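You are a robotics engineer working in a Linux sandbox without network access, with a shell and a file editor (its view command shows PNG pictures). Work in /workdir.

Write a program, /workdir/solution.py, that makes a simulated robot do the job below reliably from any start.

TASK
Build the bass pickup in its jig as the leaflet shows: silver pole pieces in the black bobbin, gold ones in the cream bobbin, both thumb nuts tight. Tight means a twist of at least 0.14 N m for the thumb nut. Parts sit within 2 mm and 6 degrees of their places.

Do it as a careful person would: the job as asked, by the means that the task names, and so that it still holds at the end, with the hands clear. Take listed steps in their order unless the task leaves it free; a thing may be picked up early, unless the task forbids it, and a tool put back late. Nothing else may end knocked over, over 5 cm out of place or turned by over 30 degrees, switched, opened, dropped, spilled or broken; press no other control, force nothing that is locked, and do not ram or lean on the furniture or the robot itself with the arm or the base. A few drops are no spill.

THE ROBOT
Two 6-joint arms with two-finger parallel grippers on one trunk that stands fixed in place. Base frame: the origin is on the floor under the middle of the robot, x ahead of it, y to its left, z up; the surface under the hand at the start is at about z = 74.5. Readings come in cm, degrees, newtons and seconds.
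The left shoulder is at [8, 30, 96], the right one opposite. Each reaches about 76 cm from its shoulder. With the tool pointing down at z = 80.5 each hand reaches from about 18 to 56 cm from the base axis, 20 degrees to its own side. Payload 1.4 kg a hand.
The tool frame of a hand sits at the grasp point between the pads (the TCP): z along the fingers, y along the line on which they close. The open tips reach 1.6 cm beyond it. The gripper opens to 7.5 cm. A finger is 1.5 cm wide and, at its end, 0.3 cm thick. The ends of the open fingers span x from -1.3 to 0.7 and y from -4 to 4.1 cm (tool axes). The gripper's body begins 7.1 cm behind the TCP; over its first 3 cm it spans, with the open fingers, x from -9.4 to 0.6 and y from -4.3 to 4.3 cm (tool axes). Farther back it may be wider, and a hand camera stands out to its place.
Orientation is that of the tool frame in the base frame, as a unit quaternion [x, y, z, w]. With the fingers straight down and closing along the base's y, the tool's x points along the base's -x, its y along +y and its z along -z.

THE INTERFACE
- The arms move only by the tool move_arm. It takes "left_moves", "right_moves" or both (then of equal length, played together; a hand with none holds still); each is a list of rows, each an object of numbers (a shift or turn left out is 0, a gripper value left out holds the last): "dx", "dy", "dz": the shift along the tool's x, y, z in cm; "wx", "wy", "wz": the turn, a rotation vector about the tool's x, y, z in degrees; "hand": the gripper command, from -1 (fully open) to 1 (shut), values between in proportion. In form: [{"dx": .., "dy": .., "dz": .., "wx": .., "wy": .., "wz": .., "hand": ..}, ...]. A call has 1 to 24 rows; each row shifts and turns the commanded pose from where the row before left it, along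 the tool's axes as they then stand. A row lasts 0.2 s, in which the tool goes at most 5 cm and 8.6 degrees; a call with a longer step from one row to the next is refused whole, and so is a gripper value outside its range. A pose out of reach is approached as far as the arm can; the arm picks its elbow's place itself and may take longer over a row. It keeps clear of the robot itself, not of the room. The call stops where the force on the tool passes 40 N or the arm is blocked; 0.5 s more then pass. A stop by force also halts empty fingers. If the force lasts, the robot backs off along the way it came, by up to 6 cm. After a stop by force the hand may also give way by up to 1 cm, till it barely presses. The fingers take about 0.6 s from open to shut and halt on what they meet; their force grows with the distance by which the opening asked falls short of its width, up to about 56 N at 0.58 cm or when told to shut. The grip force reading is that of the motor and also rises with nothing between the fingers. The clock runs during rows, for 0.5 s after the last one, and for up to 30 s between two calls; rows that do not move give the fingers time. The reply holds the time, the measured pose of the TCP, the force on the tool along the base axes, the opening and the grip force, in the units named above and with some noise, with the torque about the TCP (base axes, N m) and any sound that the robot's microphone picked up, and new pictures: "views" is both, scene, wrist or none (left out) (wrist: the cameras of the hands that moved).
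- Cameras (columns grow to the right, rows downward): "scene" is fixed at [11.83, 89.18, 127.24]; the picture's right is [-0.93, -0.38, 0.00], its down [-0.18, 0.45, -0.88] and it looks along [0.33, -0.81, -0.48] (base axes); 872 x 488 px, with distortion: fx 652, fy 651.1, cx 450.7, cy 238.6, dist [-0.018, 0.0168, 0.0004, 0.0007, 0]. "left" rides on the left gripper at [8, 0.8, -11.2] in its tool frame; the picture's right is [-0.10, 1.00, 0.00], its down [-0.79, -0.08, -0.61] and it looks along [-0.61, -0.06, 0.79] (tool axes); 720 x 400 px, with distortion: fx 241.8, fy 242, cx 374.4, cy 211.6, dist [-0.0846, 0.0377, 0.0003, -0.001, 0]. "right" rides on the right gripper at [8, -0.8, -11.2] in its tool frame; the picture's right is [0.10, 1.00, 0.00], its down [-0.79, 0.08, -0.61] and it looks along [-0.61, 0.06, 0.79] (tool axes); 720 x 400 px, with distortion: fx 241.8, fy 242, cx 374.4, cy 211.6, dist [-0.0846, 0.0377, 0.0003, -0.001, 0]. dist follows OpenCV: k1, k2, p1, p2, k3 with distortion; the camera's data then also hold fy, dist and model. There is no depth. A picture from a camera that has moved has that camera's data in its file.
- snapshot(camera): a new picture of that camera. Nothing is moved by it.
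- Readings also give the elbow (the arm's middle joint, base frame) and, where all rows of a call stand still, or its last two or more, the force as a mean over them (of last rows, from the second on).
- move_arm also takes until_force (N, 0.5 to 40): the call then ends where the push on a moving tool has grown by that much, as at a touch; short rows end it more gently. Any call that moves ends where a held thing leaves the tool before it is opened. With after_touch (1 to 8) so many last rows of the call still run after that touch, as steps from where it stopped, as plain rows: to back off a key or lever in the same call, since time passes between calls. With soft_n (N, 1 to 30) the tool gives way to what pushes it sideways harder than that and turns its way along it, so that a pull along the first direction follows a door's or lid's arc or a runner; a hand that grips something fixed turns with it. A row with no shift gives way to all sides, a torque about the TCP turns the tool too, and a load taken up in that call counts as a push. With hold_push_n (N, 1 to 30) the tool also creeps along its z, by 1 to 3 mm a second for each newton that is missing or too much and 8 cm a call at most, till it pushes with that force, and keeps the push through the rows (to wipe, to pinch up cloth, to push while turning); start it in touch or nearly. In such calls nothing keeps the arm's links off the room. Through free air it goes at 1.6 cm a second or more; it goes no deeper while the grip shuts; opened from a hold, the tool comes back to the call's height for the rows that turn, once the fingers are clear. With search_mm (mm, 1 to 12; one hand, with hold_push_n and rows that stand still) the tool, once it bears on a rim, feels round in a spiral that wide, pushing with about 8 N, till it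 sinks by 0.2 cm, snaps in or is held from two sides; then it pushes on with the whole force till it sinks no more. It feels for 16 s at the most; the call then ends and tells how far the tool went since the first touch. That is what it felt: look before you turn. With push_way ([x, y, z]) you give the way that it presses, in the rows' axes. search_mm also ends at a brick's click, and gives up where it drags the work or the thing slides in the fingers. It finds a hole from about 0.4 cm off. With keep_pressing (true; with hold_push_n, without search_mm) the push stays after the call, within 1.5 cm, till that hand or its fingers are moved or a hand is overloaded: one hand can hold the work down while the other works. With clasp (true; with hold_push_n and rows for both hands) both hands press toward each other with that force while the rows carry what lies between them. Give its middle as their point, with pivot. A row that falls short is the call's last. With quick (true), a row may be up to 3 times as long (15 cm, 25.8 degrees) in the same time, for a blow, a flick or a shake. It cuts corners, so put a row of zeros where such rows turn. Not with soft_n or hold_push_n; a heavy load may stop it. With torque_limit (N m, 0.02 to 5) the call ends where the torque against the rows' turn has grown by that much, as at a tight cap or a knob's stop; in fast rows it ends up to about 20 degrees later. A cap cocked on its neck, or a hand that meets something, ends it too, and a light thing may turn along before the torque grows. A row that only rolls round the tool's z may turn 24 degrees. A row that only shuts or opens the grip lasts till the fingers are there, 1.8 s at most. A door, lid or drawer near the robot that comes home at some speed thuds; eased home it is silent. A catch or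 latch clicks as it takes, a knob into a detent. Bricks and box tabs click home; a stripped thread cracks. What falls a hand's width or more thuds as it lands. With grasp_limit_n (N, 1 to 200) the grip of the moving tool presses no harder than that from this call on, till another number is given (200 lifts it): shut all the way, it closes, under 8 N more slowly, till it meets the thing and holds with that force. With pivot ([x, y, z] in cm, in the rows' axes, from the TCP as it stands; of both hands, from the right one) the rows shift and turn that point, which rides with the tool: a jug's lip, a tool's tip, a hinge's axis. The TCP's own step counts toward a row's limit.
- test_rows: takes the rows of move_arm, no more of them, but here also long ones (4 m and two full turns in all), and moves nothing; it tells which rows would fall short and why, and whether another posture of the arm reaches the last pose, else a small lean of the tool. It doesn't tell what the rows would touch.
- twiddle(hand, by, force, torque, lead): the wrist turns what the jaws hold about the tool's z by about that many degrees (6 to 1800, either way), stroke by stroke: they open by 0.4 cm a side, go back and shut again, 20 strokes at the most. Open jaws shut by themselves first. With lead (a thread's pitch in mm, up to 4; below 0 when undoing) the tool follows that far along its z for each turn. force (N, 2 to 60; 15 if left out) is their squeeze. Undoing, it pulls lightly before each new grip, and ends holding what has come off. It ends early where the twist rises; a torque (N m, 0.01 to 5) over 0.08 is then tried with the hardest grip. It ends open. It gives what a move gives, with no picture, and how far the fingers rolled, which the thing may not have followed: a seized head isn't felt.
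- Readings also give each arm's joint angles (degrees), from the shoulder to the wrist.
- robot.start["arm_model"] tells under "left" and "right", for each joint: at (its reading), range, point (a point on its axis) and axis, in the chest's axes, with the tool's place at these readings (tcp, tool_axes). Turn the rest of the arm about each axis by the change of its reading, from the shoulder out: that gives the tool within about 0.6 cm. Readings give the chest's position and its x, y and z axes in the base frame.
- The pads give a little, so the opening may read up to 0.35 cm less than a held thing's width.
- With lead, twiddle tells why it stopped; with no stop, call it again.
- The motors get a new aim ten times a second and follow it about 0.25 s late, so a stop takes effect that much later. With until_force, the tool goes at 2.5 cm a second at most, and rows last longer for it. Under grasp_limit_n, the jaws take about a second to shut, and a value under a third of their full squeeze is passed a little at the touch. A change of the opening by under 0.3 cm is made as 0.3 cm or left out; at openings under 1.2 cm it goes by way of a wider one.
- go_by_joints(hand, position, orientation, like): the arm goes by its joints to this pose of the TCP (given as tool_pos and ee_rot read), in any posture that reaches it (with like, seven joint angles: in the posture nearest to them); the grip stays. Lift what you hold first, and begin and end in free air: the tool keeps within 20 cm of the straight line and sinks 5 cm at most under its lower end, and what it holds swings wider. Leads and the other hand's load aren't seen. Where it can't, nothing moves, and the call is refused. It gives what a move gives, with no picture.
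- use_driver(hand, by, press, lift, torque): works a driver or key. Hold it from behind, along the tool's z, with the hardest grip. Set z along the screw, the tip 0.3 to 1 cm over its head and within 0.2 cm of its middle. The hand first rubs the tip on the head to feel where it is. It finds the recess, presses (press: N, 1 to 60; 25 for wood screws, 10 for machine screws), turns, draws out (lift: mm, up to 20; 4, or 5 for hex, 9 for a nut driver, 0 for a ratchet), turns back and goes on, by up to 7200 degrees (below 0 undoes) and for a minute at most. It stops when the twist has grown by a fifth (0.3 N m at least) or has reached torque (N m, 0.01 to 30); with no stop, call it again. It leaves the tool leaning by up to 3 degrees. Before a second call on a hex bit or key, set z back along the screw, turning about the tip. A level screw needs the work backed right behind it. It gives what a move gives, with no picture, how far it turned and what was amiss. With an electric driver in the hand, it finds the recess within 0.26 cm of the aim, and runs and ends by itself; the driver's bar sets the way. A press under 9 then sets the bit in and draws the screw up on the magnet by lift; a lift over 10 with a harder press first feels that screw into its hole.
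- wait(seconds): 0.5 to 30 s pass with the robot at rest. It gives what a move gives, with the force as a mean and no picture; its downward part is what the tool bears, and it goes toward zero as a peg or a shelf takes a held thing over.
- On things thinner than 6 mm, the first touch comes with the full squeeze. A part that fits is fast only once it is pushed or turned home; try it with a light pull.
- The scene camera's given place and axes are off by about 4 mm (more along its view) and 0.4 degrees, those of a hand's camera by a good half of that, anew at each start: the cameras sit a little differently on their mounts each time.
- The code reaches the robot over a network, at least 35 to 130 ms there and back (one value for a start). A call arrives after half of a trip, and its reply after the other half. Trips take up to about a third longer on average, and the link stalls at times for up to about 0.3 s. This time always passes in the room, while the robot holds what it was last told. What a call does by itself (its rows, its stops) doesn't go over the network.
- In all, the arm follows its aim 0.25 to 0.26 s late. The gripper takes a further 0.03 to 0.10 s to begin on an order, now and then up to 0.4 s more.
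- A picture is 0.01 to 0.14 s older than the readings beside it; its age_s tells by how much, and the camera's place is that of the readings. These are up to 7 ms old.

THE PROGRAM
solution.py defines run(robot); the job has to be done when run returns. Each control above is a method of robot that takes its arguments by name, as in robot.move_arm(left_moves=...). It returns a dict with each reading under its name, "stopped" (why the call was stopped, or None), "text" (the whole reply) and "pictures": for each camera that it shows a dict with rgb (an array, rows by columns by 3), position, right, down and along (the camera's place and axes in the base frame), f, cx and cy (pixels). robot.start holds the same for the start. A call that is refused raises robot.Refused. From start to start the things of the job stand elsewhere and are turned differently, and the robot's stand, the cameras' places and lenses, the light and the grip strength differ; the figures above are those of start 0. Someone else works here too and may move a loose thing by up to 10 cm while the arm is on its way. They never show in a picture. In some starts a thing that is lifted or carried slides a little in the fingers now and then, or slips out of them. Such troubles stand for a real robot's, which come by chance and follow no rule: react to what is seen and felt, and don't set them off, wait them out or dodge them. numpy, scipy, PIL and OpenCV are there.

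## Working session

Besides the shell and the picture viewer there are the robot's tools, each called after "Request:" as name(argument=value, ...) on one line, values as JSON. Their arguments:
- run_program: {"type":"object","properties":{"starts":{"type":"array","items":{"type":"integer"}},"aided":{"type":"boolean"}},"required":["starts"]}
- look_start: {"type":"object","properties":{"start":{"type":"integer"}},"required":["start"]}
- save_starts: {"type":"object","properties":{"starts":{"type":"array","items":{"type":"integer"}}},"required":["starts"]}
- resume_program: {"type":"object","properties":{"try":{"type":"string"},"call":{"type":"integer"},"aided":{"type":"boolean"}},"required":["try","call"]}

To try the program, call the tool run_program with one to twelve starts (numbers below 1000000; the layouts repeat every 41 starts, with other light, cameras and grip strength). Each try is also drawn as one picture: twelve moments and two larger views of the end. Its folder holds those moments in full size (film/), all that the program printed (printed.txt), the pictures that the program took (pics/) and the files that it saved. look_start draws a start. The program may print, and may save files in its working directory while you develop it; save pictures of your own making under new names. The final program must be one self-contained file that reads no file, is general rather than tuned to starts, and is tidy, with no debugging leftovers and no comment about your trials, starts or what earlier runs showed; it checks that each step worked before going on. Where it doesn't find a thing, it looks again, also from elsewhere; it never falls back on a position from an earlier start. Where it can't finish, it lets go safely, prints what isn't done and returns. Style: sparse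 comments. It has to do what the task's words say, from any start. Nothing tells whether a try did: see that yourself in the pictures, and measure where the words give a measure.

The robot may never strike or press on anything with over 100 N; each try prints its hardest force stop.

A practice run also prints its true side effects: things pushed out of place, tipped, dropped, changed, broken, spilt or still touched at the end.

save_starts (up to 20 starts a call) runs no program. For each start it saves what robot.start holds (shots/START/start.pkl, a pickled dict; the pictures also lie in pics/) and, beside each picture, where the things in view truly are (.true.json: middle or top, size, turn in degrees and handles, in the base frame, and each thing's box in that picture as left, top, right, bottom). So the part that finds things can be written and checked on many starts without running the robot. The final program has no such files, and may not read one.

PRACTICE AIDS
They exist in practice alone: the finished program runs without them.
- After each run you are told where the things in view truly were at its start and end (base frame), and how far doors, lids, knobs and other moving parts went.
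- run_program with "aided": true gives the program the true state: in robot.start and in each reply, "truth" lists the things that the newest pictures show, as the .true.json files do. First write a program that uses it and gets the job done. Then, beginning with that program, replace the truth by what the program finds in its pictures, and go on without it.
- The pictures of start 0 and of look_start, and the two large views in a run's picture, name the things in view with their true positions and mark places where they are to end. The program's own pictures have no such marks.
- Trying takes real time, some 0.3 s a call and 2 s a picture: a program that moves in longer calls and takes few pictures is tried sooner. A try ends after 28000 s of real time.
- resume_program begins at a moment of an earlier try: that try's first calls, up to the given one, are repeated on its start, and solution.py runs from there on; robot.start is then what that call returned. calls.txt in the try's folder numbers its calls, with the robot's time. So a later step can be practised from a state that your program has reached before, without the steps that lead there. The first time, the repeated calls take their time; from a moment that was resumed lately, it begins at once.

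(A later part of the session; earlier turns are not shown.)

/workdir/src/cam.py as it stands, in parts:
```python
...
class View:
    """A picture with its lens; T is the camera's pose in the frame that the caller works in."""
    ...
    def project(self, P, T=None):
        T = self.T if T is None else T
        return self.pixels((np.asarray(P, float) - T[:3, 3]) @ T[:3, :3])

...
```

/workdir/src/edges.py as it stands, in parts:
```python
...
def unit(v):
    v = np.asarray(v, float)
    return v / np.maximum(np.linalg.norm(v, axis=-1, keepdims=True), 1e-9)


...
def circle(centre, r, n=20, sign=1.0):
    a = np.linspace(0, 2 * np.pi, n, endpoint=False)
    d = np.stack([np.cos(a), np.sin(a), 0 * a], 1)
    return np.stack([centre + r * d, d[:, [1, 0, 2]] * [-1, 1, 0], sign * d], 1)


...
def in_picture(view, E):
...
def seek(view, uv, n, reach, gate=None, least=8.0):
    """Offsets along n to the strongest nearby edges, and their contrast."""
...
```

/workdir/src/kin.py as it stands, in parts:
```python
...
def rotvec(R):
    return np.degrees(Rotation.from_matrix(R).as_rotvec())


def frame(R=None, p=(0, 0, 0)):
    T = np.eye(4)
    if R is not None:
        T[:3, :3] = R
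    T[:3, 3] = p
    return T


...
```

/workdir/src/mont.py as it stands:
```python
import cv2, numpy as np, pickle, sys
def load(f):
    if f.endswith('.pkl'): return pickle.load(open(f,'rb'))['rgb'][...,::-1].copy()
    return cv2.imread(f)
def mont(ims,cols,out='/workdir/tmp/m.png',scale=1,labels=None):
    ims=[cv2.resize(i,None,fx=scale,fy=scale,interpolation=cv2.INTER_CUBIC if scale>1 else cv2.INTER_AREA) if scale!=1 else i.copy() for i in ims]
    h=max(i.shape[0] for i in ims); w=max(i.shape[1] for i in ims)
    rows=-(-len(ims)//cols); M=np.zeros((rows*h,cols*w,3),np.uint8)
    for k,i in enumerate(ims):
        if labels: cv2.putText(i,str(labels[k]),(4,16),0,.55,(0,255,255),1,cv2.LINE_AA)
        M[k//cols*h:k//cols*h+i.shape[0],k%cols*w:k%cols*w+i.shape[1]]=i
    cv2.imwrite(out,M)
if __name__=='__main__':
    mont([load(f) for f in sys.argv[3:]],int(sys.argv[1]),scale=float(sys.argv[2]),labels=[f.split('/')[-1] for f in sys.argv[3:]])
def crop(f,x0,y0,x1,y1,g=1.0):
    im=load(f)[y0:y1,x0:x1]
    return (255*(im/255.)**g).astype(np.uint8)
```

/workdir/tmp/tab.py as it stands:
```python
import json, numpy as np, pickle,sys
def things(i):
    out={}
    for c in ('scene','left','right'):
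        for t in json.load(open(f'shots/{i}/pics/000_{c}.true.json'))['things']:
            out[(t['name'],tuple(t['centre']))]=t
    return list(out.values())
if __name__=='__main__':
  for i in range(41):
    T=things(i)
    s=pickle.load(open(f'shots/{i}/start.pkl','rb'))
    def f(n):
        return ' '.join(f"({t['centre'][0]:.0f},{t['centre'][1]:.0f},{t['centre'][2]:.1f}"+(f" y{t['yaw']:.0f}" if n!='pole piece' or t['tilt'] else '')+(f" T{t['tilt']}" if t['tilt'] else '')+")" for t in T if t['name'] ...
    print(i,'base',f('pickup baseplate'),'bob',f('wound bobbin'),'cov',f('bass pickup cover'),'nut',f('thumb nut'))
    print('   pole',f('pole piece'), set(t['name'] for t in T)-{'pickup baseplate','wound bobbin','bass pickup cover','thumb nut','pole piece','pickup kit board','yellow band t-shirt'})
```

View /workdir/start0/pics/000_scene.png

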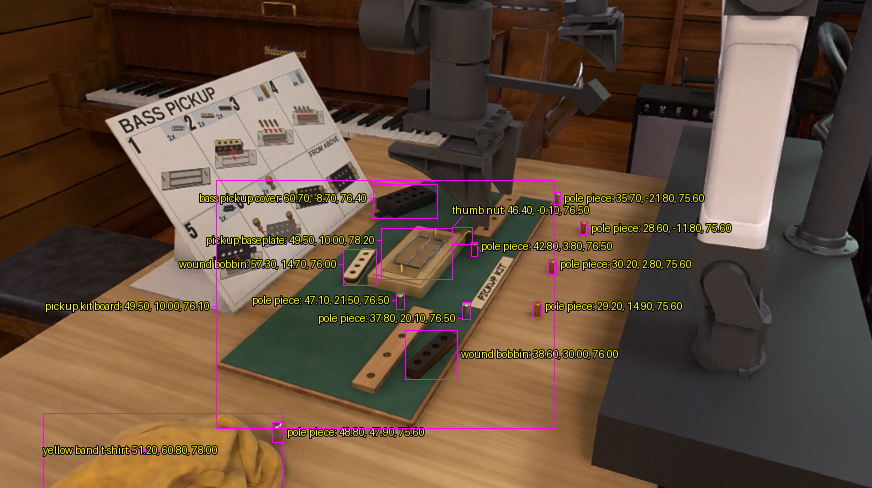

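```bash
cd /workdir; python tmp/tab.py; cat shots/0/pics/000_scene.true.json | head -c 1500; cat solution.py
```

```text
0 base (50,10,78.2 y-90) bob (39,30,76.0 y79) (57,15,76.0 y99) cov (61,-9,76.4 y-115) nut (49,-15,76.4 y-23 T80) (46,-0,76.5 y63 T90)
   pole (47,22,76.5) (36,-22,75.6) (49,48,75.6) (38,20,76.5) (29,-12,75.6) (30,3,75.6) (43,4,76.5) (29,15,75.6) set()
1 base (49,-35,78.2 y-135) bob (60,-2,75.6 y50 T90) (58,-40,76.0 y93) cov (46,-56,76.4 y27) nut (37,-46,76.9 y-135) (41,-25,76.5 y84 T90)
   pole (59,-29,76.5) (32,-31,75.0 y-140 T90) (70,-6,75.6) (60,-11,76.5) (36,-33,76.5) (18,-32,75.6) (25,-31,75.6) (47,-26,76.5) {'pickup leaflet'}
2 base (54,0,78.2 y-90) bob (56,19,76.0 y-97) (64,9,76.0 y-177) cov (64,-15,76.4 y75) nut (45,1,76.5 y-107 T90) (54,-30,76.5 y-131 T90)
   pole (35,10,75.6) (49,-6,76.5) (43,20,76.5) (53,34,75.6) (48,-32,75.0 y179 T90) (41,-20,76.5) (43,-18,76.5) (44,28,76.5) set()
3 base (49,-35,78.2 y-135) bob (63,-22,76.0 y-142) (61,-38,76.0 y57) cov (50,-48,76.4 y51) nut (40,-28,76.4 y-3 T79) (41,-41,76.4 y-50 T79)
   pole (56,-10,76.5) (21,-50,76.5) (50,-26,76.5) (51,-16,76.5) (25,-46,76.5) (28,-41,76.5) (30,-35,76.5) (58,-10,76.5) set()
4 base (60,5,78.2 y-90) bob (37,18,75.1 y74) (75,15,75.1 y-91) cov (68,-10,76.4 y172) nut (44,4,75.6 y-26 T90) (57,-15,76.5 y-52 T90)
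   pole (50,18,76.5) (50,-10,76.5) (51,35,76.5) (48,39,75.6) (48,-25,76.5) (50,-20,76.5) (47,-12,76.5) (56,16,76.5) set()
5 base (54,-5,78.2 y-90) bob (41,8,76.0 y149 T11) (65,1,76.0 y175) cov (65,-21,76.4 y-119) nut (39,-7,75.6 y-17 T90) (52,-30,76.5 y-77 T90)
   pole (52,6,76.5) (40,-20,75.6) (35,19,75.6) (42,17,76.5) (42,-29,76.5) (44,-21,76.5) (42,-15,76.5) (42,30,75.6) set()
6 base (60,0,78.2 y-90) bob (44,5,75.7 y175 T8) (71,4,76.0 y-72) cov (70,-20,76.4 y-3) nut (57,-19,76.5 y32 T90) (50,-36,75.6 y-127 T90)
   pole (47,27,76.5) (45,-10,75.6) (42,34,75.6) (41,13,75.6) (50,-9,76.5) (49,-25,76.5) (45,-32,75.6) (47,16,76.5) set()
7 base (54,5,78.2 y-90) bob (43,9,76.0 y-161) (64,11,76.0 y-158) cov (63,-1,76.4 y82) nut (54,-12,76.9 y-90) (52,-21,76.5 y82 T90)
   pole (46,16,76.5) (44,-22,76.5) (44,32,76.5) (52,39,75.6) (43,-9,76.5) (42,-5,76.5) (44,-15,76.5) (40,19,75.6) set()
8 base (50,15,78.2 y-90) bob (37,36,76.0 y155) (58,17,76.0 y75) cov (54,-6,76.4 y66) nut (40,17,76.4 y-177 T79) (49,-16,76.0 y-89 T52)
   pole (46,25,76.5) (39,8,76.5) (38,29,76.5) (40,41,76.5) (34,-4,75.0 y92 T90) (37,-6,76.5) (40,-4,76.5) (42,26,76.5) {'piano eighth octave c key'}
9 base (50,10,78.2 y-90) bob (51,29,76.0 y-97) (61,18,76.0 y-147) cov (62,-3,76.4 y-102) nut (38,10,76.5 y20 T90) (47,-2,76.5 y17 T90)
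   pole (34,20,75.6) (40,-22,75.0 y0 T90) (38,20,76.5) (49,20,76.5) (35,-2,75.0 y90 T90) (27,-11,75.6) (38,-4,76.5) (36,38,76.5) set()
10 base (49,-28,78.2 y-135) bob (63,-15,76.0 y-142) (64,-31,76.0 y-83) cov (40,-47,76.4 y-140) nut (30,-44,76.5 y173 T90) (35,-20,75.6 y-147 T90)
   pole (40,-12,75.6) (39,-31,75.9 y-50 T90) (54,-6,76.5) (69,0,75.6) (36,-26,76.5) (39,-28,76.5) (24,-22,75.6) (69,4,75.6) set()
11 base (50,15,78.2 y-90) bob (38,43,76.0 y69) (58,18,76.0 y156) cov (60,-1,76.4 y-14) nut (47,3,76.5 y68 T90) (30,14,75.5 y-27 T80)
   pole (46,26,76.5) (37,-7,76.5) (42,22,76.5) (40,30,76.5) (40,-6,76.5) (31,5,75.6) (41,-3,76.5) (33,19,75.6) {'piano eighth octave c key'}
12 base (50,10,78.2 y-90) bob (34,27,75.8 y15 T9) (58,16,76.0 y-74) cov (60,-8,76.4 y-101) nut (45,-20,76.5 y-179 T90) (48,-4,76.5 y22 T90)
   pole (42,36,76.5) (37,-8,76.5) (37,17,76.5) (36,44,75.6) (39,-0,76.5) (35,-21,75.6) (42,4,76.5) (43,17,76.5) set()
13 base (50,-5,78.2 y-90) bob (36,8,76.0 y-180 T11) (62,5,76.0 y105) cov (53,-22,76.4 y86) nut (46,-28,76.4 y23 T80) (38,-37,75.8 y-59 T100)
   pole (38,30,75.6) (35,-12,75.6) (48,30,75.6) (43,29,75.6) (42,-14,76.5) (38,-34,76.5) (35,-28,75.6) (42,6,76.5) set()
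14 base (50,5,78.2 y-90) bob (39,27,76.0 y84) (62,16,76.0 y-7) cov (59,-2,76.4 y96) nut (36,-0,75.8 y179 T101) (40,5,76.5 y-171 T90)
   pole (39,13,76.5) (32,-26,75.6) (48,39,75.6) (36,19,76.5) (27,-12,75.6) (30,-1,75.6) (41,-20,76.5) (42,12,76.5) set()
15 base (60,0,78.2 y-90) bob (48,35,75.6 y134 T29) (65,12,76.0 y164) cov (68,-9,76.4 y-71) nut (47,-3,76.5 y-161 T90) (49,-36,75.5 y107 T80)
   pole (38,8,75.6) (51,-25,76.5) (45,22,75.6) (49,13,76.5) (46,-33,75.0 y2 T90) (47,-26,76.5) (50,-17,76.5) (57,35,75.6) set()
16 base (54,0,78.2 y-90) bob (39,8,75.8 y132 T10) (67,6,76.0 y-20) cov (62,-20,76.4 y-95) nut (54,-22,76.5 y119 T90) (52,-29,76.5 y-4 T90)
   pole (42,28,76.5) (47,-32,75.0 y176 T90) (41,39,75.6) (44,34,75.6) (46,-16,76.5) (45,-8,76.5) (42,-27,76.5) (56,10,76.5) set()
17 base (50,-5,78.2 y-90) bob (27,20,75.1 y-118) (57,2,76.0 y126) cov (58,-20,76.4 y-2) nut (49,-32,76.5 y73 T90) (40,-11,76.5 y-71 T90)
   pole (40,2,76.5) (39,-18,76.5) (43,-1,76.5) (36,6,76.5) (29,-26,75.6) (39,-26,76.5) (37,-16,76.5) (36,10,76.5) set()
18 base (60,-5,78.2 y-90) bob (45,12,75.8 y-117 T12) (69,6,76.0 y-158) cov (64,-21,76.4 y0) nut (50,-38,75.6 y36 T90) (57,-34,76.5 y10 T90)
   pole (53,4,76.5) (49,-32,76.5) (49,31,75.6) (47,22,76.5) (48,-23,76.5) (46,-13,76.5) (38,-16,75.6) (61,8,76.5) set()
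19 base (54,-5,78.2 y-90) bob (56,14,76.0 y-97) (69,11,75.7 y-90 T35) cov (63,-13,76.4 y104) nut (48,-8,76.5 y174 T90) (51,-16,76.5 y140 T90)
   pole (46,25,76.5) (42,-19,76.5) (43,3,76.5) (54,7,76.5) (42,-16,76.5) (46,-33,76.5) (36,-17,75.6) (44,9,76.5) set()
20 base (50,10,78.2 y-90) bob (36,44,75.6 y-49 T7) (65,23,75.1 y-98) cov (57,-10,76.4 y-95) nut (36,14,76.5 y161 T90) (47,-14,76.5 y-129 T90)
   pole (28,24,75.6) (36,-9,76.5) (53,23,76.5) (38,28,76.5) (39,1,76.5) (44,-22,75.6) (40,-10,76.5) (47,20,76.5) set()
21 base (54,0,78.2 y-90) bob (39,14,75.6 y86 T90) (63,-1,76.0 y49) cov (62,-16,76.4 y-67) nut (52,-25,76.5 y-157 T90) (40,-34,75.6 y-146 T90)
   pole (51,35,75.6) (41,-7,76.5) (32,22,75.6) (46,11,76.5) (42,-20,76.5) (40,-28,75.0 y91 T90) (46,-24,76.5) (53,9,76.5) set()
22 base (50,5,78.2 y-90) bob (51,24,76.0 y-97) (59,6,76.0 y-148) cov (57,-15,76.4 y-95) nut (48,-24,76.4 y-116 T79) (41,2,76.5 y-88 T90)
   pole (35,26,75.0 y86 T90) (36,-5,76.5) (39,14,76.5) (32,19,75.6) (38,-23,76.5) (44,-6,76.5) (36,-11,76.5) (39,29,76.5) set()
23 base (60,5,78.2 y-90) bob (48,37,75.9 y93 T10) (75,8,75.1 y87) cov (67,-17,76.4 y-112) nut (51,0,76.5 y-127 T90) (59,-13,76.5 y-162 T90)
   pole (50,22,76.5) (47,-21,76.5) (43,27,75.6) (50,13,76.5) (41,-3,75.6) (50,-4,76.5) (47,-16,76.5) (50,9,76.5) set()
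24 base (60,5,78.2 y-90) bob (37,21,75.1 y86) (72,14,76.0 y141) cov (67,-15,76.4 y-95) nut (48,-28,75.5 y-98 T80) (59,-20,76.5 y24 T90)
   pole (51,39,75.6) (54,-4,76.5) (50,17,76.5) (50,11,76.5) (46,-20,76.5) (50,-3,76.5) (45,-12,75.6) (50,13,76.5) set()
25 base (64,0,78.2 y-90) bob (52,35,75.1 y38) (73,10,76.0 y47) cov (70,-16,76.4 y93) nut (64,-23,76.5 y98 T90) (64,-27,76.5 y-128 T90)
   pole (53,21,76.5) (50,-7,75.0 y-87 T90) (50,21,75.6) (44,25,75.6) (52,-32,75.6) (50,-21,75.6) (50,-11,75.0 y-88 T90) (52,6,76.5) set()
26 base (54,0,78.2 y-90) bob (34,24,75.1 y46) (64,6,76.0 y62) cov (63,-15,76.4 y-27) nut (52,-16,76.4 y8 T79) (44,-6,76.5 y85 T90)
   pole (56,9,76.5) (46,-29,76.5) (44,17,76.5) (42,9,76.5) (40,-16,75.0 y-91 T90) (44,-13,76.5) (45,-24,76.5) (43,6,76.5) set()
27 base (54,0,78.2 y-90) bob (46,35,75.6 y-94 T6) (66,-1,76.0 y-6) cov (64,-18,76.4 y58) nut (46,-1,76.5 y99 T90) (52,-10,76.5 y-3 T90)
   pole (36,14,75.6) (46,-20,76.5) (47,7,76.5) (41,12,76.5) (45,-30,76.5) (47,-8,76.5) (38,-8,75.6) (40,5,75.0 y-92 T90) set()
28 base (46,-32,78.2 y-135) bob (38,-7,75.1 y-81) (68,-30,75.1 y47) cov (42,-46,76.4 y129) nut (31,-46,76.5 y66 T90) (38,-27,76.5 y107 T90)
   pole (41,-20,76.5) (20,-41,76.5) (69,-6,75.6) (52,-13,76.5) (25,-39,76.5) (35,-30,76.5) (32,-30,76.5) (35,-15,75.6) {'pickup leaflet'}
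29 base (64,-5,78.2 y-90) bob (46,8,75.1 y24) (79,13,75.8 y-97 T23) cov (76,-22,76.4 y-72) nut (64,-27,76.5 y76 T90) (54,-6,76.5 y-39 T90)
   pole (59,29,75.6) (42,-17,75.6) (55,30,75.6) (55,4,76.5) (50,-36,75.0 y-79 T90) (52,-11,76.5) (41,-13,75.6) (51,23,76.5) set()
30 base  bob (34,26,75.7 y-125 T9) (54,25,76.0 y3) cov (59,9,76.4 y100) nut (38,-20,75.6 y30 T90) (40,16,76.5 y-50 T90)
   pole (38,46,76.5) (43,7,76.5) (39,50,75.6) (46,28,76.5) (30,7,75.6) (26,6,75.6) (37,3,76.5) (31,36,75.6) {'piano seventh octave a key', 'piano seventh octave b key', 'piano eighth octave c key'}
31 base (50,5,78.2 y-90) bob (34,23,75.6 y85 T90) (58,10,76.0 y140) cov (56,-10,76.4 y-8) nut (45,-25,76.5 y47 T90) (42,0,76.5 y-111 T90)
   pole (47,14,76.5) (41,-10,76.5) (41,24,76.5) (36,40,75.6) (36,-6,76.5) (34,-2,75.6) (38,-23,76.5) (44,40,75.6) set()
32 base (50,10,78.2 y-90) bob (36,34,76.0 y90) (65,23,75.1 y-88) cov (54,-10,76.4 y-32) nut (31,9,75.6 y1 T90) (39,-23,75.6 y-160 T90)
   pole (46,43,75.6) (35,-3,75.6) (50,23,76.5) (39,19,76.5) (42,3,76.5) (41,-15,76.5) (38,-14,76.5) (40,22,76.5) {'piano eighth octave c key'}
33 base (60,0,78.2 y-90) bob (47,8,76.0 y24) (74,13,75.7 y84 T37) cov (72,-5,76.4 y-102) nut (45,-3,75.8 y123 T101) (48,0,76.5 y-89 T90)
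   pole (49,29,76.5) (38,-20,75.6) (47,18,76.5) (42,19,75.6) (48,-16,76.5) (48,-13,76.5) (46,-32,75.6) (49,21,76.5) set()
34 base (49,-35,78.2 y-135) bob (44,-20,76.0 y126 T11) (61,-41,76.0 y84) cov (41,-58,76.4 y-58) nut (35,-28,75.8 y164 T101) (32,-52,76.9 y-135)
   pole (51,-19,76.5) (26,-28,75.6) (67,-7,75.6) (57,-11,76.5) (22,-44,76.5) (32,-38,76.5) (30,-40,76.5) (64,-1,75.6) set()
35 base (46,-32,78.2 y-135) bob (60,-19,76.0 y-142) (52,-38,76.0 y-141) cov (38,-50,76.4 y-136) nut (36,-28,76.5 y-167 T90) (17,-49,75.5 y-45 T80)
   pole (44,-11,75.6) (28,-31,76.5) (51,-6,75.6) (65,-3,75.6) (20,-37,75.6) (24,-32,75.6) (26,-25,75.6) (53,-10,76.5) {'pickup leaflet'}
36 base (53,-32,78.2 y-135) bob (67,-19,76.0 y-142) (68,-34,76.0 y78) cov (50,-50,76.4 y-168) nut (34,-48,76.5 y27 T90) (23,-54,75.5 y143 T80)
   pole (72,-3,75.6) (26,-41,76.5) (48,-20,76.5) (60,-10,76.5) (30,-36,76.5) (26,-37,75.6) (24,-48,75.6) (68,0,75.6) set()
37 base (50,15,78.2 y-90) bob (35,27,75.9 y-3 T10) (58,15,76.0 y-116) cov (57,3,76.4 y178) nut (36,12,76.5 y142 T90) (49,-5,76.5 y-46 T90)
   pole (42,50,75.6) (36,-5,76.5) (47,26,76.5) (36,40,75.6) (37,-2,76.5) (38,-13,76.5) (44,8,76.5) (38,48,75.6) set()
38 base (54,-5,78.2 y-90) bob (41,8,76.0 y34 T12) (67,-2,76.0 y83) cov (62,-25,76.4 y-95) nut (50,-15,76.4 y-19 T79) (54,-20,76.4 y-59 T79)
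   pole (52,7,76.5) (42,-16,76.5) (44,16,76.5) (49,-0,76.5) (45,-13,76.5) (42,-32,76.5) (47,-11,76.5) (52,4,76.5) set()
39 base (50,-5,78.2 y-90) bob (36,3,76.0 y160) (58,2,76.0 y133) cov (59,-24,76.4 y-11) nut (34,-7,75.6 y-32 T90) (49,-21,76.5 y-29 T90)
   pole (52,6,76.5) (37,-17,76.5) (32,14,75.6) (38,29,75.6) (41,-33,76.5) (32,-22,75.6) (37,-27,76.5) (46,4,76.5) set()
40 base (50,5,78.2 y-90) bob (34,25,75.7 y-167 T8) (64,22,75.8 y110 T15) cov (60,-0,76.4 y104) nut (33,1,75.5 y63 T80) (46,-25,76.5 y179 T90)
   pole (38,12,76.5) (40,-8,76.5) (27,15,75.6) (41,24,76.5) (37,-21,76.5) (39,-19,76.5) (36,-12,76.5) (32,43,75.6) set()
{"time_s": 0.0, "things": [{"name": "wound bobbin", "centre": [38.6, 30.0, 76.0], "size": [8.8, 2.2, 1.3], "yaw": 79.0, "tilt": 0, "foot_top_z": [75.4, 76.7], "box": [405, 330, 457, 379]}, {"name": "pole piece", "centre": [47.1, 21.5, 76.5], "size": [1.0, 1.0, 2.2], "yaw": -180.0, "tilt": 0, "foot_top_z": [75.4, 77.6], "box": [396, 293, 404, 309]}, {"name": "pole piece", "centre": [35.7, -21.8, 75.6], "size": [1.0, 1.0, 2.2], "yaw": 71.0, "tilt": 0, "foot_top_z": [74.5, 76.7], "box": [554, 192, 560, 204]}, {"name": "pole piece", "centre": [48.8, 47.9, 75.6], "size": [1.0, 1.0, 2.2], "yaw": 6.0, "tilt": 0, "foot_top_z": [74.5, 76.7], "box": [272, 422, 283, 442]}, {"name": "pole piece", "centre": [37.8, 20.1, 76.5], "size": [1.0, 1.0, 2.2], "yaw": 158.0, "tilt": 0, "foot_top_z": [75.4, 77.6], "box": [462, 302, 470, 319]}, {"name": "wound bobbin", "centre": [57.3, 14.7, 76.0], "size": [8.8, 2.2, 1.3], "yaw": 99.0, "tilt": 0, "foot_top_z": [75.4, 76.7], "box": [343, 249, 376, 285]}, {"name": "pole piece", "centre": [28.6, -11.8, 75.6], "size": [1.0, 1.0, 2.2], "yaw": -88.0, "tilt": 0, "foot_top_z": [74.5, 76.7], "box": [580, 221, 587, 234]}, {"name":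 "pole piece", "centre": [30.2, 2.8, 75.6], "size": [1.0, 1.0, 2.2], "yaw": -21.0, "tilt": 0, "foot_top_z": [74.5, 76.7], "box": [548, 259, 556, 274]}, {"name": "pole piece", "centre": [42.8, 3.8, 76.5], "size": [1.0, 1.0, 2.2], "yaw": 109.0, "tilt": 0, "foot_top_z": [75.4, 77.6], "box": [471, 242, 477, 256]}, {"name": "pole piece", "import sys
sys.path.insert(0,'/workdir/src')
from dev import *
P=[(frame(tool(22,0,29),(26,57,106)),1),(frame(tool(22,0,29),(26,57,106)),-1),(frame(tool(22,0,29),(28,52,99)),1),(frame(tool(112,-29,0),(26,57,106)),1),(frame(tool(112,-29,0),(26,57,106)),0.3),(frame(tool(112,-29,0),(28,52,99)),-1)]
def run(robot):
    out=sys.stdout; sys.stdout=open('log.txt','w')
    L=Arm(robot,'left')
    for k,(T,h) in enumerate(P):
        L.go(T); L.play([T],hand=h); L.show(k); L.snap(f'S{k}','scene'); L.snap(f'L{k}')
    sys.stdout=out
if __name__=='__main__':
    for T,h in P: print(joints('left',T),T[:3,1],T[:3,0])
```

```bash
cd /workdir; ls runs/006_start0 runs/007_start0 | head -80; python src/mont.py 2 1 start0/pics/000_left.png start0/pics/000_right.png runs/006_start0/v00.pkl runs/006_start0/v05.pkl runs/007_start0/v03.pkl runs/007_start0/v09.pkl
```

```text
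runs/006_start0:
calls.txt
film
film.png
pics
printed.txt
solution.py
v00.pkl
v01.pkl
v02.pkl
v03.pkl
v04.pkl
v05.pkl
v06.pkl
v07.pkl
v08.pkl
v09.pkl
v10.pkl
v11.pkl
v12.pkl
v13.pkl
v14.pkl
v15.pkl
v16.pkl
v17.pkl
v18.pkl
v19.pkl
v20.pkl
v21.pkl
v22.pkl
v23.pkl
v24.pkl
v25.pkl
v26.pkl
v27.pkl
v28.pkl

runs/007_start0:
calls.txt
film
film.png
pics
printed.txt
solution.py
v00.pkl
v01.pkl
v02.pkl
v03.pkl
v04.pkl
v05.pkl
v06.pkl
v07.pkl
v08.pkl
v09.pkl
v10.pkl
v11.pkl
v12.pkl
v13.pkl
v14.pkl
v15.pkl
v16.pkl
v17.pkl
v18.pkl
v19.pkl
v21.pkl
v22.pkl
v23.pkl
v24.pkl
v25.pkl
v26.pkl
```

View /workdir/tmp/m.png

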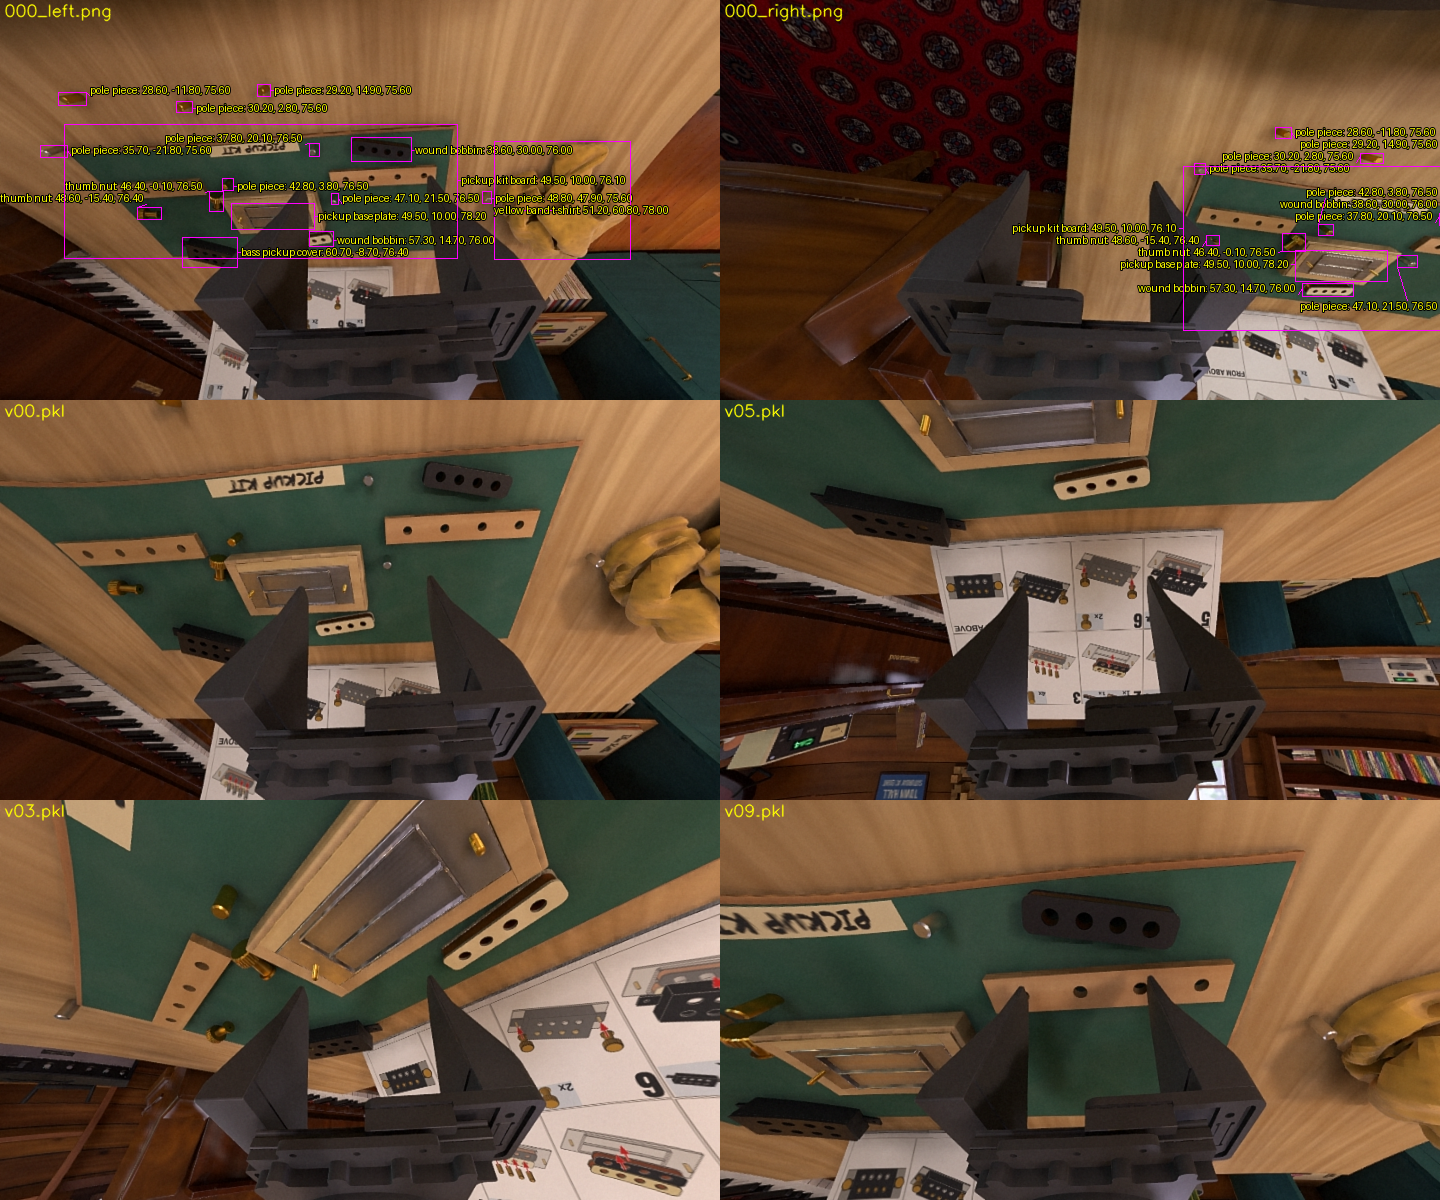

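```bash
cd /workdir; cat > tmp/f1.py <<'E'
import sys; sys.path.insert(0,'/workdir/src')
from edges import *; from mont import *
import pickle,glob
ims=[]
for f in sorted(glob.glob('runs/009_start0/*.pkl'))+sorted(glob.glob('runs/008_start0/*.pkl')):
    p=pickle.load(open(f,'rb')); print(f,p['hand'],p['width'],p['rgb'].shape, end=' | ')
s=pickle.load(open('shots/1/start.pkl','rb'))
print(s.keys()); print({k:v for k,v in s['pictures']['left'].items() if k!='rgb'})
for i in (1,3): 
    s=pickle.load(open(f'shots/{i}/start.pkl','rb'))
    im=s['pictures']['left']['rgb'][150:340,190:560,::-1]; ims.append((255*(im/255.)**.6).astype(np.uint8))
mont(ims,1,scale=3)
E
python tmp/f1.py
```

```text
runs/009_start0/L0.pkl left 0.0 (400, 720, 3) | runs/009_start0/L1.pkl left 3.01 (400, 720, 3) | runs/009_start0/L2.pkl left 3.01 (400, 720, 3) | runs/009_start0/L3.pkl left 0.0 (400, 720, 3) | runs/009_start0/L4.pkl left 7.49 (400, 720, 3) | runs/009_start0/L5.pkl left 0.0 (400, 720, 3) | runs/009_start0/L6.pkl left 0.0 (400, 720, 3) | runs/009_start0/L7.pkl left 0.0 (400, 720, 3) | runs/009_start0/R0.pkl right 7.49 (400, 720, 3) | runs/009_start0/R1.pkl right 7.49 (400, 720, 3) | runs/009_start0/R2.pkl right 7.49 (400, 720, 3) | runs/009_start0/R3.pkl right 7.49 (400, 720, 3) | runs/009_start0/R4.pkl right 7.49 (400, 720, 3) | runs/009_start0/R5.pkl right 7.49 (400, 720, 3) | runs/009_start0/R6.pkl right 7.49 (400, 720, 3) | runs/009_start0/R7.pkl right 0.0 (400, 720, 3) | runs/009_start0/S0.pkl left 0.0 (488, 872, 3) | runs/009_start0/S1.pkl left 3.01 (488, 872, 3) | runs/009_start0/S2.pkl left 3.01 (488, 872, 3) | runs/009_start0/S3.pkl left 0.0 (488, 872, 3) | runs/009_start0/S4.pkl left 7.49 (488, 872, 3) | runs/009_start0/S5.pkl left 0.0 (488, 872, 3) | runs/009_start0/S6.pkl left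 0.0 (488, 872, 3) | runs/009_start0/S7.pkl left 0.0 (488, 872, 3) | dict_keys(['stopped', 'text', 'time_s', 'left_tool_pos', 'left_ee_rot', 'left_ft_force', 'left_wrist_torque', 'left_grip_width', 'left_grip_force', 'left_joint angles', 'left_elbow', 'right_tool_pos', 'right_ee_rot', 'right_ft_force', 'right_wrist_torque', 'right_grip_width', 'right_grip_force', 'right_joint angles', 'right_elbow', 'chest position', 'chest axes', 'pictures', 'arm_model'])
{'position': array([ 19.38,   3.02, 110.07]), 'right': array([ 0.1014,  0.9947, -0.0118]), 'down': array([ 0.7894, -0.0733,  0.6095]), 'along': array([ 0.6054, -0.0712, -0.7927]), 'f': 241.8, 'cx': 374.4, 'cy': 211.6, 'fy': 242.0, 'dist': array([-0.0846,  0.0377,  0.0003, -0.001 ,  0.    ]), 'model': 'radial', 'age_s': 0.047}
```

View /workdir/tmp/m.png

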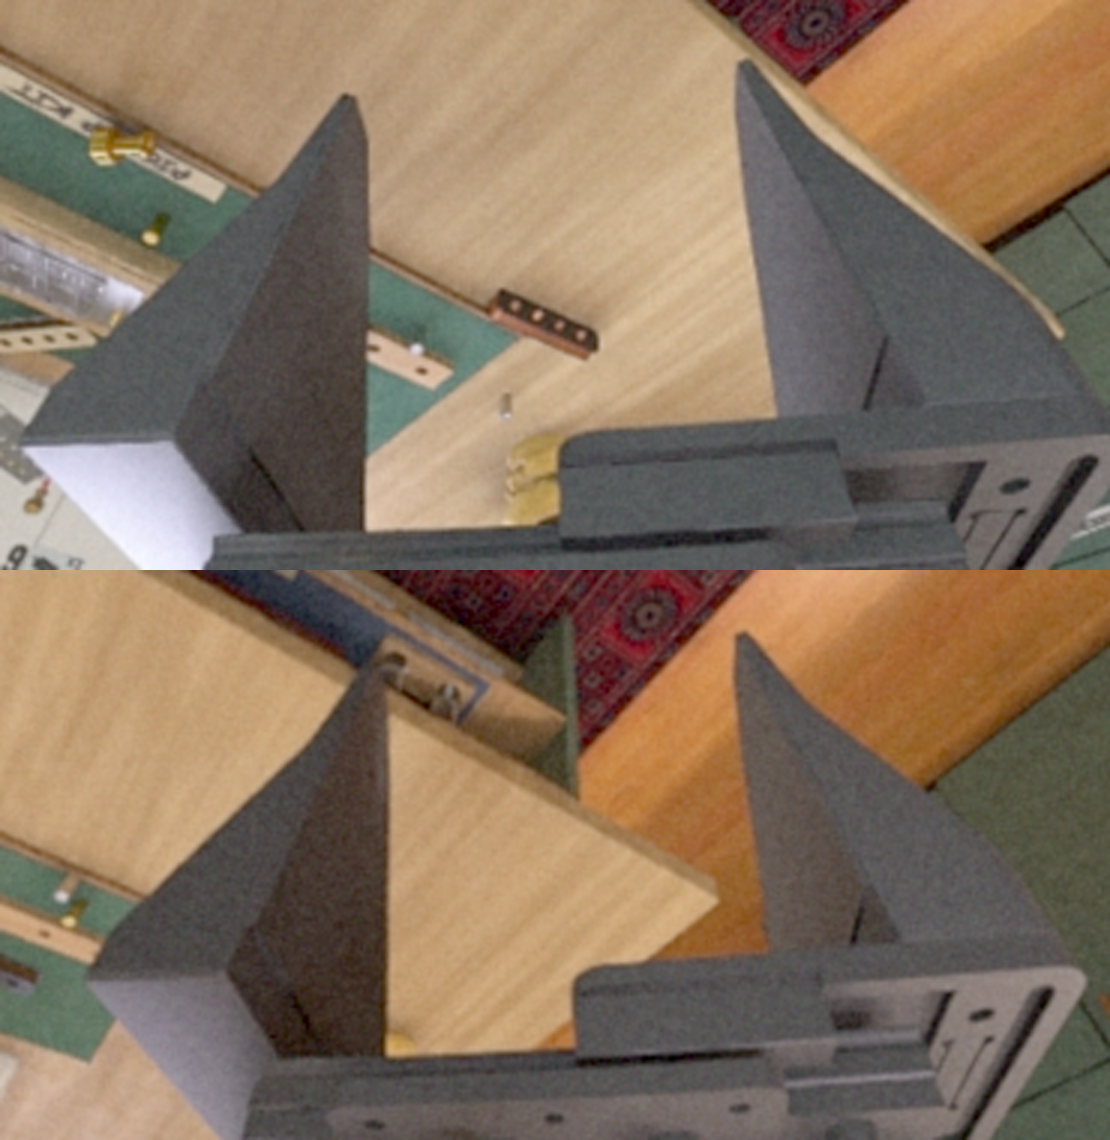

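```bash
cd /workdir; cat > tmp/f2.py <<'E'
import sys; sys.path.insert(0,'/workdir/src')
from edges import *; from mont import *
import pickle,glob
np.set_printoptions(precision=3,suppress=True,linewidth=200)
V=[]
for i in range(44):
    s=pickle.load(open(f'shots/{i}/start.pkl','rb'))
    for h in SIDE:
        v=View(s['pictures'][h]); P=frame(Rotation.from_quat(s[h+'_ee_rot']).as_matrix(),s[h+'_tool_pos'])
        v.T=inv(P)@v.given; v.T0=v.T.copy(); v.g=s[h+'_grip_width']/2; v.hand=h; v.i=i; V.append(v)
for h in SIDE:
    X=np.array([np.r_[v.T0[:3,3],rotvec(v.T0[:3,:3]),v.f[0]] for v in V if v.hand==h]); print(h,X.mean(0),X.std(0))
X=np.array([(.65,2.2,-4),(.65,.75,-1),(.65,.27,1.6),(.65,0,1.6),(-.6,0,1.6),(-1.9,0,0),(-3.9,0,-2.3)],float); X0=X.copy()
N=[10,10,2,4,8,10]
def model(X,g):
    out=[]
    for s in (1,-1):
        Y=(X+[0,g,0])*[1,s,1]
        for k,n in enumerate(N):
            a,b=Y[k],Y[k+1]; t=(np.arange(n)+.5)/n if n>2 else np.array([.4,.6])
            o=[0,s,0] if k<2 else [.6,0,.8] if k==2 else [0,-s,0]
            out.append(np.stack([a+t[:,None]*(b-a),np.tile(unit(b-a),(n,1)),np.tile(o,(n,1))],1))
    return np.concatenate(out)
def grey(c): return (np.ptp(c,axis=-1)<.3*c.max(-1)+8)&(c.max(-1)<110)
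gate=lambda i,o: grey(i)&(o.sum(-1)>i.sum(-1)*1.25)
def step(T,x): return frame(T[:3,:3]@rot(x[:3]),T[:3,3]+x[3:])
for outer,reach in enumerate((12,10,8,6,4,3,2,2,2)):
    H=np.eye(21)/.3**2; b=(X-X0).ravel()/.3**2; store=[]
    for v in V:
        E=model(X,v.g); uv,n,ok=in_picture(v,E); off,c=seek(v,uv,n,reach,gate); m=ok&(c>0); q=uv+off[:,None]*n
        f=lambda x,Y=X:((v.project(model(Y,v.g)[:,0] if Y is not X else E[:,0],step(v.T,x))-q)*n).sum(1)[m]
        r=f(np.zeros(6)); J=np.stack([(f(np.eye(6)[i]*.01)-r)/.01 for i in range(6)],1)
        Jg=np.stack([(f(np.zeros(6),X+np.eye(21)[i].reshape(7,3)*.01)-r)/.01 for i in range(21)],1)
        w=1/(1+(r/(reach*.25))**2)/.5**2
        Pi=np.diag(1/np.array([.15,.15,.15,.2,.2,.2])**2); x0=np.r_[rotvec(v.T0[:3,:3].T@v.T[:3,:3]),v.T[:3,3]-v.T0[:3,3]]
        A=J.T@(J*w[:,None])+Pi; B=J.T@(Jg*w[:,None]); Ai=np.linalg.inv(A); c=J.T@(w*r)+Pi@x0
        H+=Jg.T@(Jg*w[:,None])-B.T@Ai@B; b+=Jg.T@(w*r)-B.T@Ai@c; store.append((Ai,B,c,np.median(abs(r)) if m.any() else 0,m.sum(),x0)); v.res=np.where(m,off,np.nan)
    d=-np.linalg.solve(H,b); X=X+d.reshape(7,3)
    for v,(Ai,B,c,*_) in zip(V,store): v.T=step(v.T,-Ai@(c+B@d))
    print(outer,np.mean([s[3] for s in store]),np.mean([s[4] for s in store]),np.std([s[5] for s in store],0),np.mean([s[5] for s in store],0))
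print(X); print(np.nanmedian([v.res for v in V if v.hand=='left'],0).round(2));print(np.nanmedian([v.res for v in V if v.hand=='right'],0).round(2))
ims=[]
for v in V[:12]:
    im=cv2.resize(v.rgb[...,::-1],None,fx=2,fy=2,interpolation=cv2.INTER_CUBIC)
    for a in v.project(model(X,v.g)[:,0]): cv2.circle(im,tuple(np.int32((a*2+.5)*8)),8,(0,255,0),-1,cv2.LINE_AA,3)
    ims.append(im[320:600,450:1050])
mont(ims,3,scale=.8)
E
python tmp/f2.py
```

```text
left [  7.742   0.833 -11.151 -28.438 -31.342  91.766 241.8  ] [0.024 0.021 0.022 0.08  0.066 0.067 0.   ]
right [  7.884  -0.695 -11.206 -30.548 -27.704  81.114 241.8  ] [0.019 0.018 0.018 0.076 0.064 0.062 0.   ]
0 3.0907163072547106 62.23863636363637 [0. 0. 0. 0. 0. 0.] [0. 0. 0. 0. 0. 0.]
1 0.8031668874016922 62.625 [0.217 0.161 0.307 0.223 0.117 0.365] [ 0.    -0.052 -0.119  0.002  0.014 -0.   ]
2 0.3579259944711918 61.67045454545455 [0.174 0.195 0.226 0.273 0.151 0.398] [-0.002 -0.039 -0.014 -0.006  0.012  0.008]
3 0.22196183480660892 61.07954545454545 [0.09  0.104 0.203 0.292 0.159 0.402] [-0.001 -0.008  0.011 -0.008  0.005  0.011]
4 0.15507394737902952 59.57954545454545 [0.071 0.06  0.157 0.298 0.161 0.4  ] [-0.001  0.001  0.021 -0.008  0.003  0.012]
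5 0.1266631347719904 58.75 [0.062 0.046 0.125 0.297 0.162 0.389] [-0.001  0.006  0.029 -0.007 -0.     0.013]
6 0.11465701716951941 57.88636363636363 [0.057 0.043 0.113 0.293 0.162 0.384] [-0.001  0.005  0.029 -0.007 -0.002  0.012]
7 0.10828704099086411 57.64772727272727 [0.051 0.04  0.103 0.285 0.161 0.37 ] [-0.     0.005  0.023 -0.006 -0.005  0.012]
8 0.10481180426326037 57.56818181818182 [0.051 0.039 0.103 0.278 0.159 0.357] [-0.     0.005  0.021 -0.006 -0.008  0.012]
[[ 0.825  1.664 -4.2  ]
 [ 0.74   0.629 -1.481]
 [ 0.717  0.16   1.219]
 [ 0.602 -0.055  1.29 ]
 [-0.379 -0.072  1.24 ]
 [-1.572 -0.094 -0.206]
 [-3.648  0.045 -2.523]]
[ 0.02  0.02  0.02 -0.01  0.01 -0.02 -0.03 -0.05 -0.06 -0.02  0.04  0.06  0.02  0.03  0.02  0.02  0.03  0.04  0.04 -0.12 -0.02 -0.01 -0.02  0.08  0.04 -0.01  0.02  0.01  0.02 -0.01 -0.   -0.03 -0.01
  0.    0.02  0.01  0.02 -0.    0.02  0.    0.03  0.03  0.    0.05  0.03 -0.05 -0.06 -0.08 -0.01  0.02 -0.01 -0.01 -0.02 -0.   -0.01  0.   -0.05 -0.01 -0.    0.01  0.05  0.08  0.11  0.02 -0.03 -0.01
 -0.02  0.03  0.02 -0.02 -0.    0.03  0.07  0.04  0.03  0.03 -0.03  0.04  0.03  0.03  0.02  0.02  0.05  0.02 -0.    0.03  0.03  0.04]
[ 0.01 -0.02  0.    0.03  0.05 -0.    0.06  0.02  0.02  0.11  0.02 -0.14 -0.03 -0.06 -0.05 -0.02  0.02 -0.   -0.02 -0.13 -0.01 -0.02 -0.    0.02 -0.02 -0.02 -0.01  0.03 -0.01  0.    0.01 -0.01 -0.02
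 -0.03 -0.09 -0.02  0.01 -0.01 -0.04  0.03 -0.04  0.02 -0.04 -0.03 -0.02 -0.01 -0.03 -0.01 -0.06 -0.06 -0.09  0.01 -0.06  0.   -0.   -0.05 -0.03 -0.11 -0.01  0.02  0.01  0.02  0.07 -0.03 -0.02  0.1
 -0.26 -0.   -0.   -0.04 -0.   -0.    0.   -0.08 -0.03 -0.02  0.18 -0.02 -0.06 -0.21  0.21  0.01  0.   -0.11 -0.07 -0.01 -0.03 -0.05]
```

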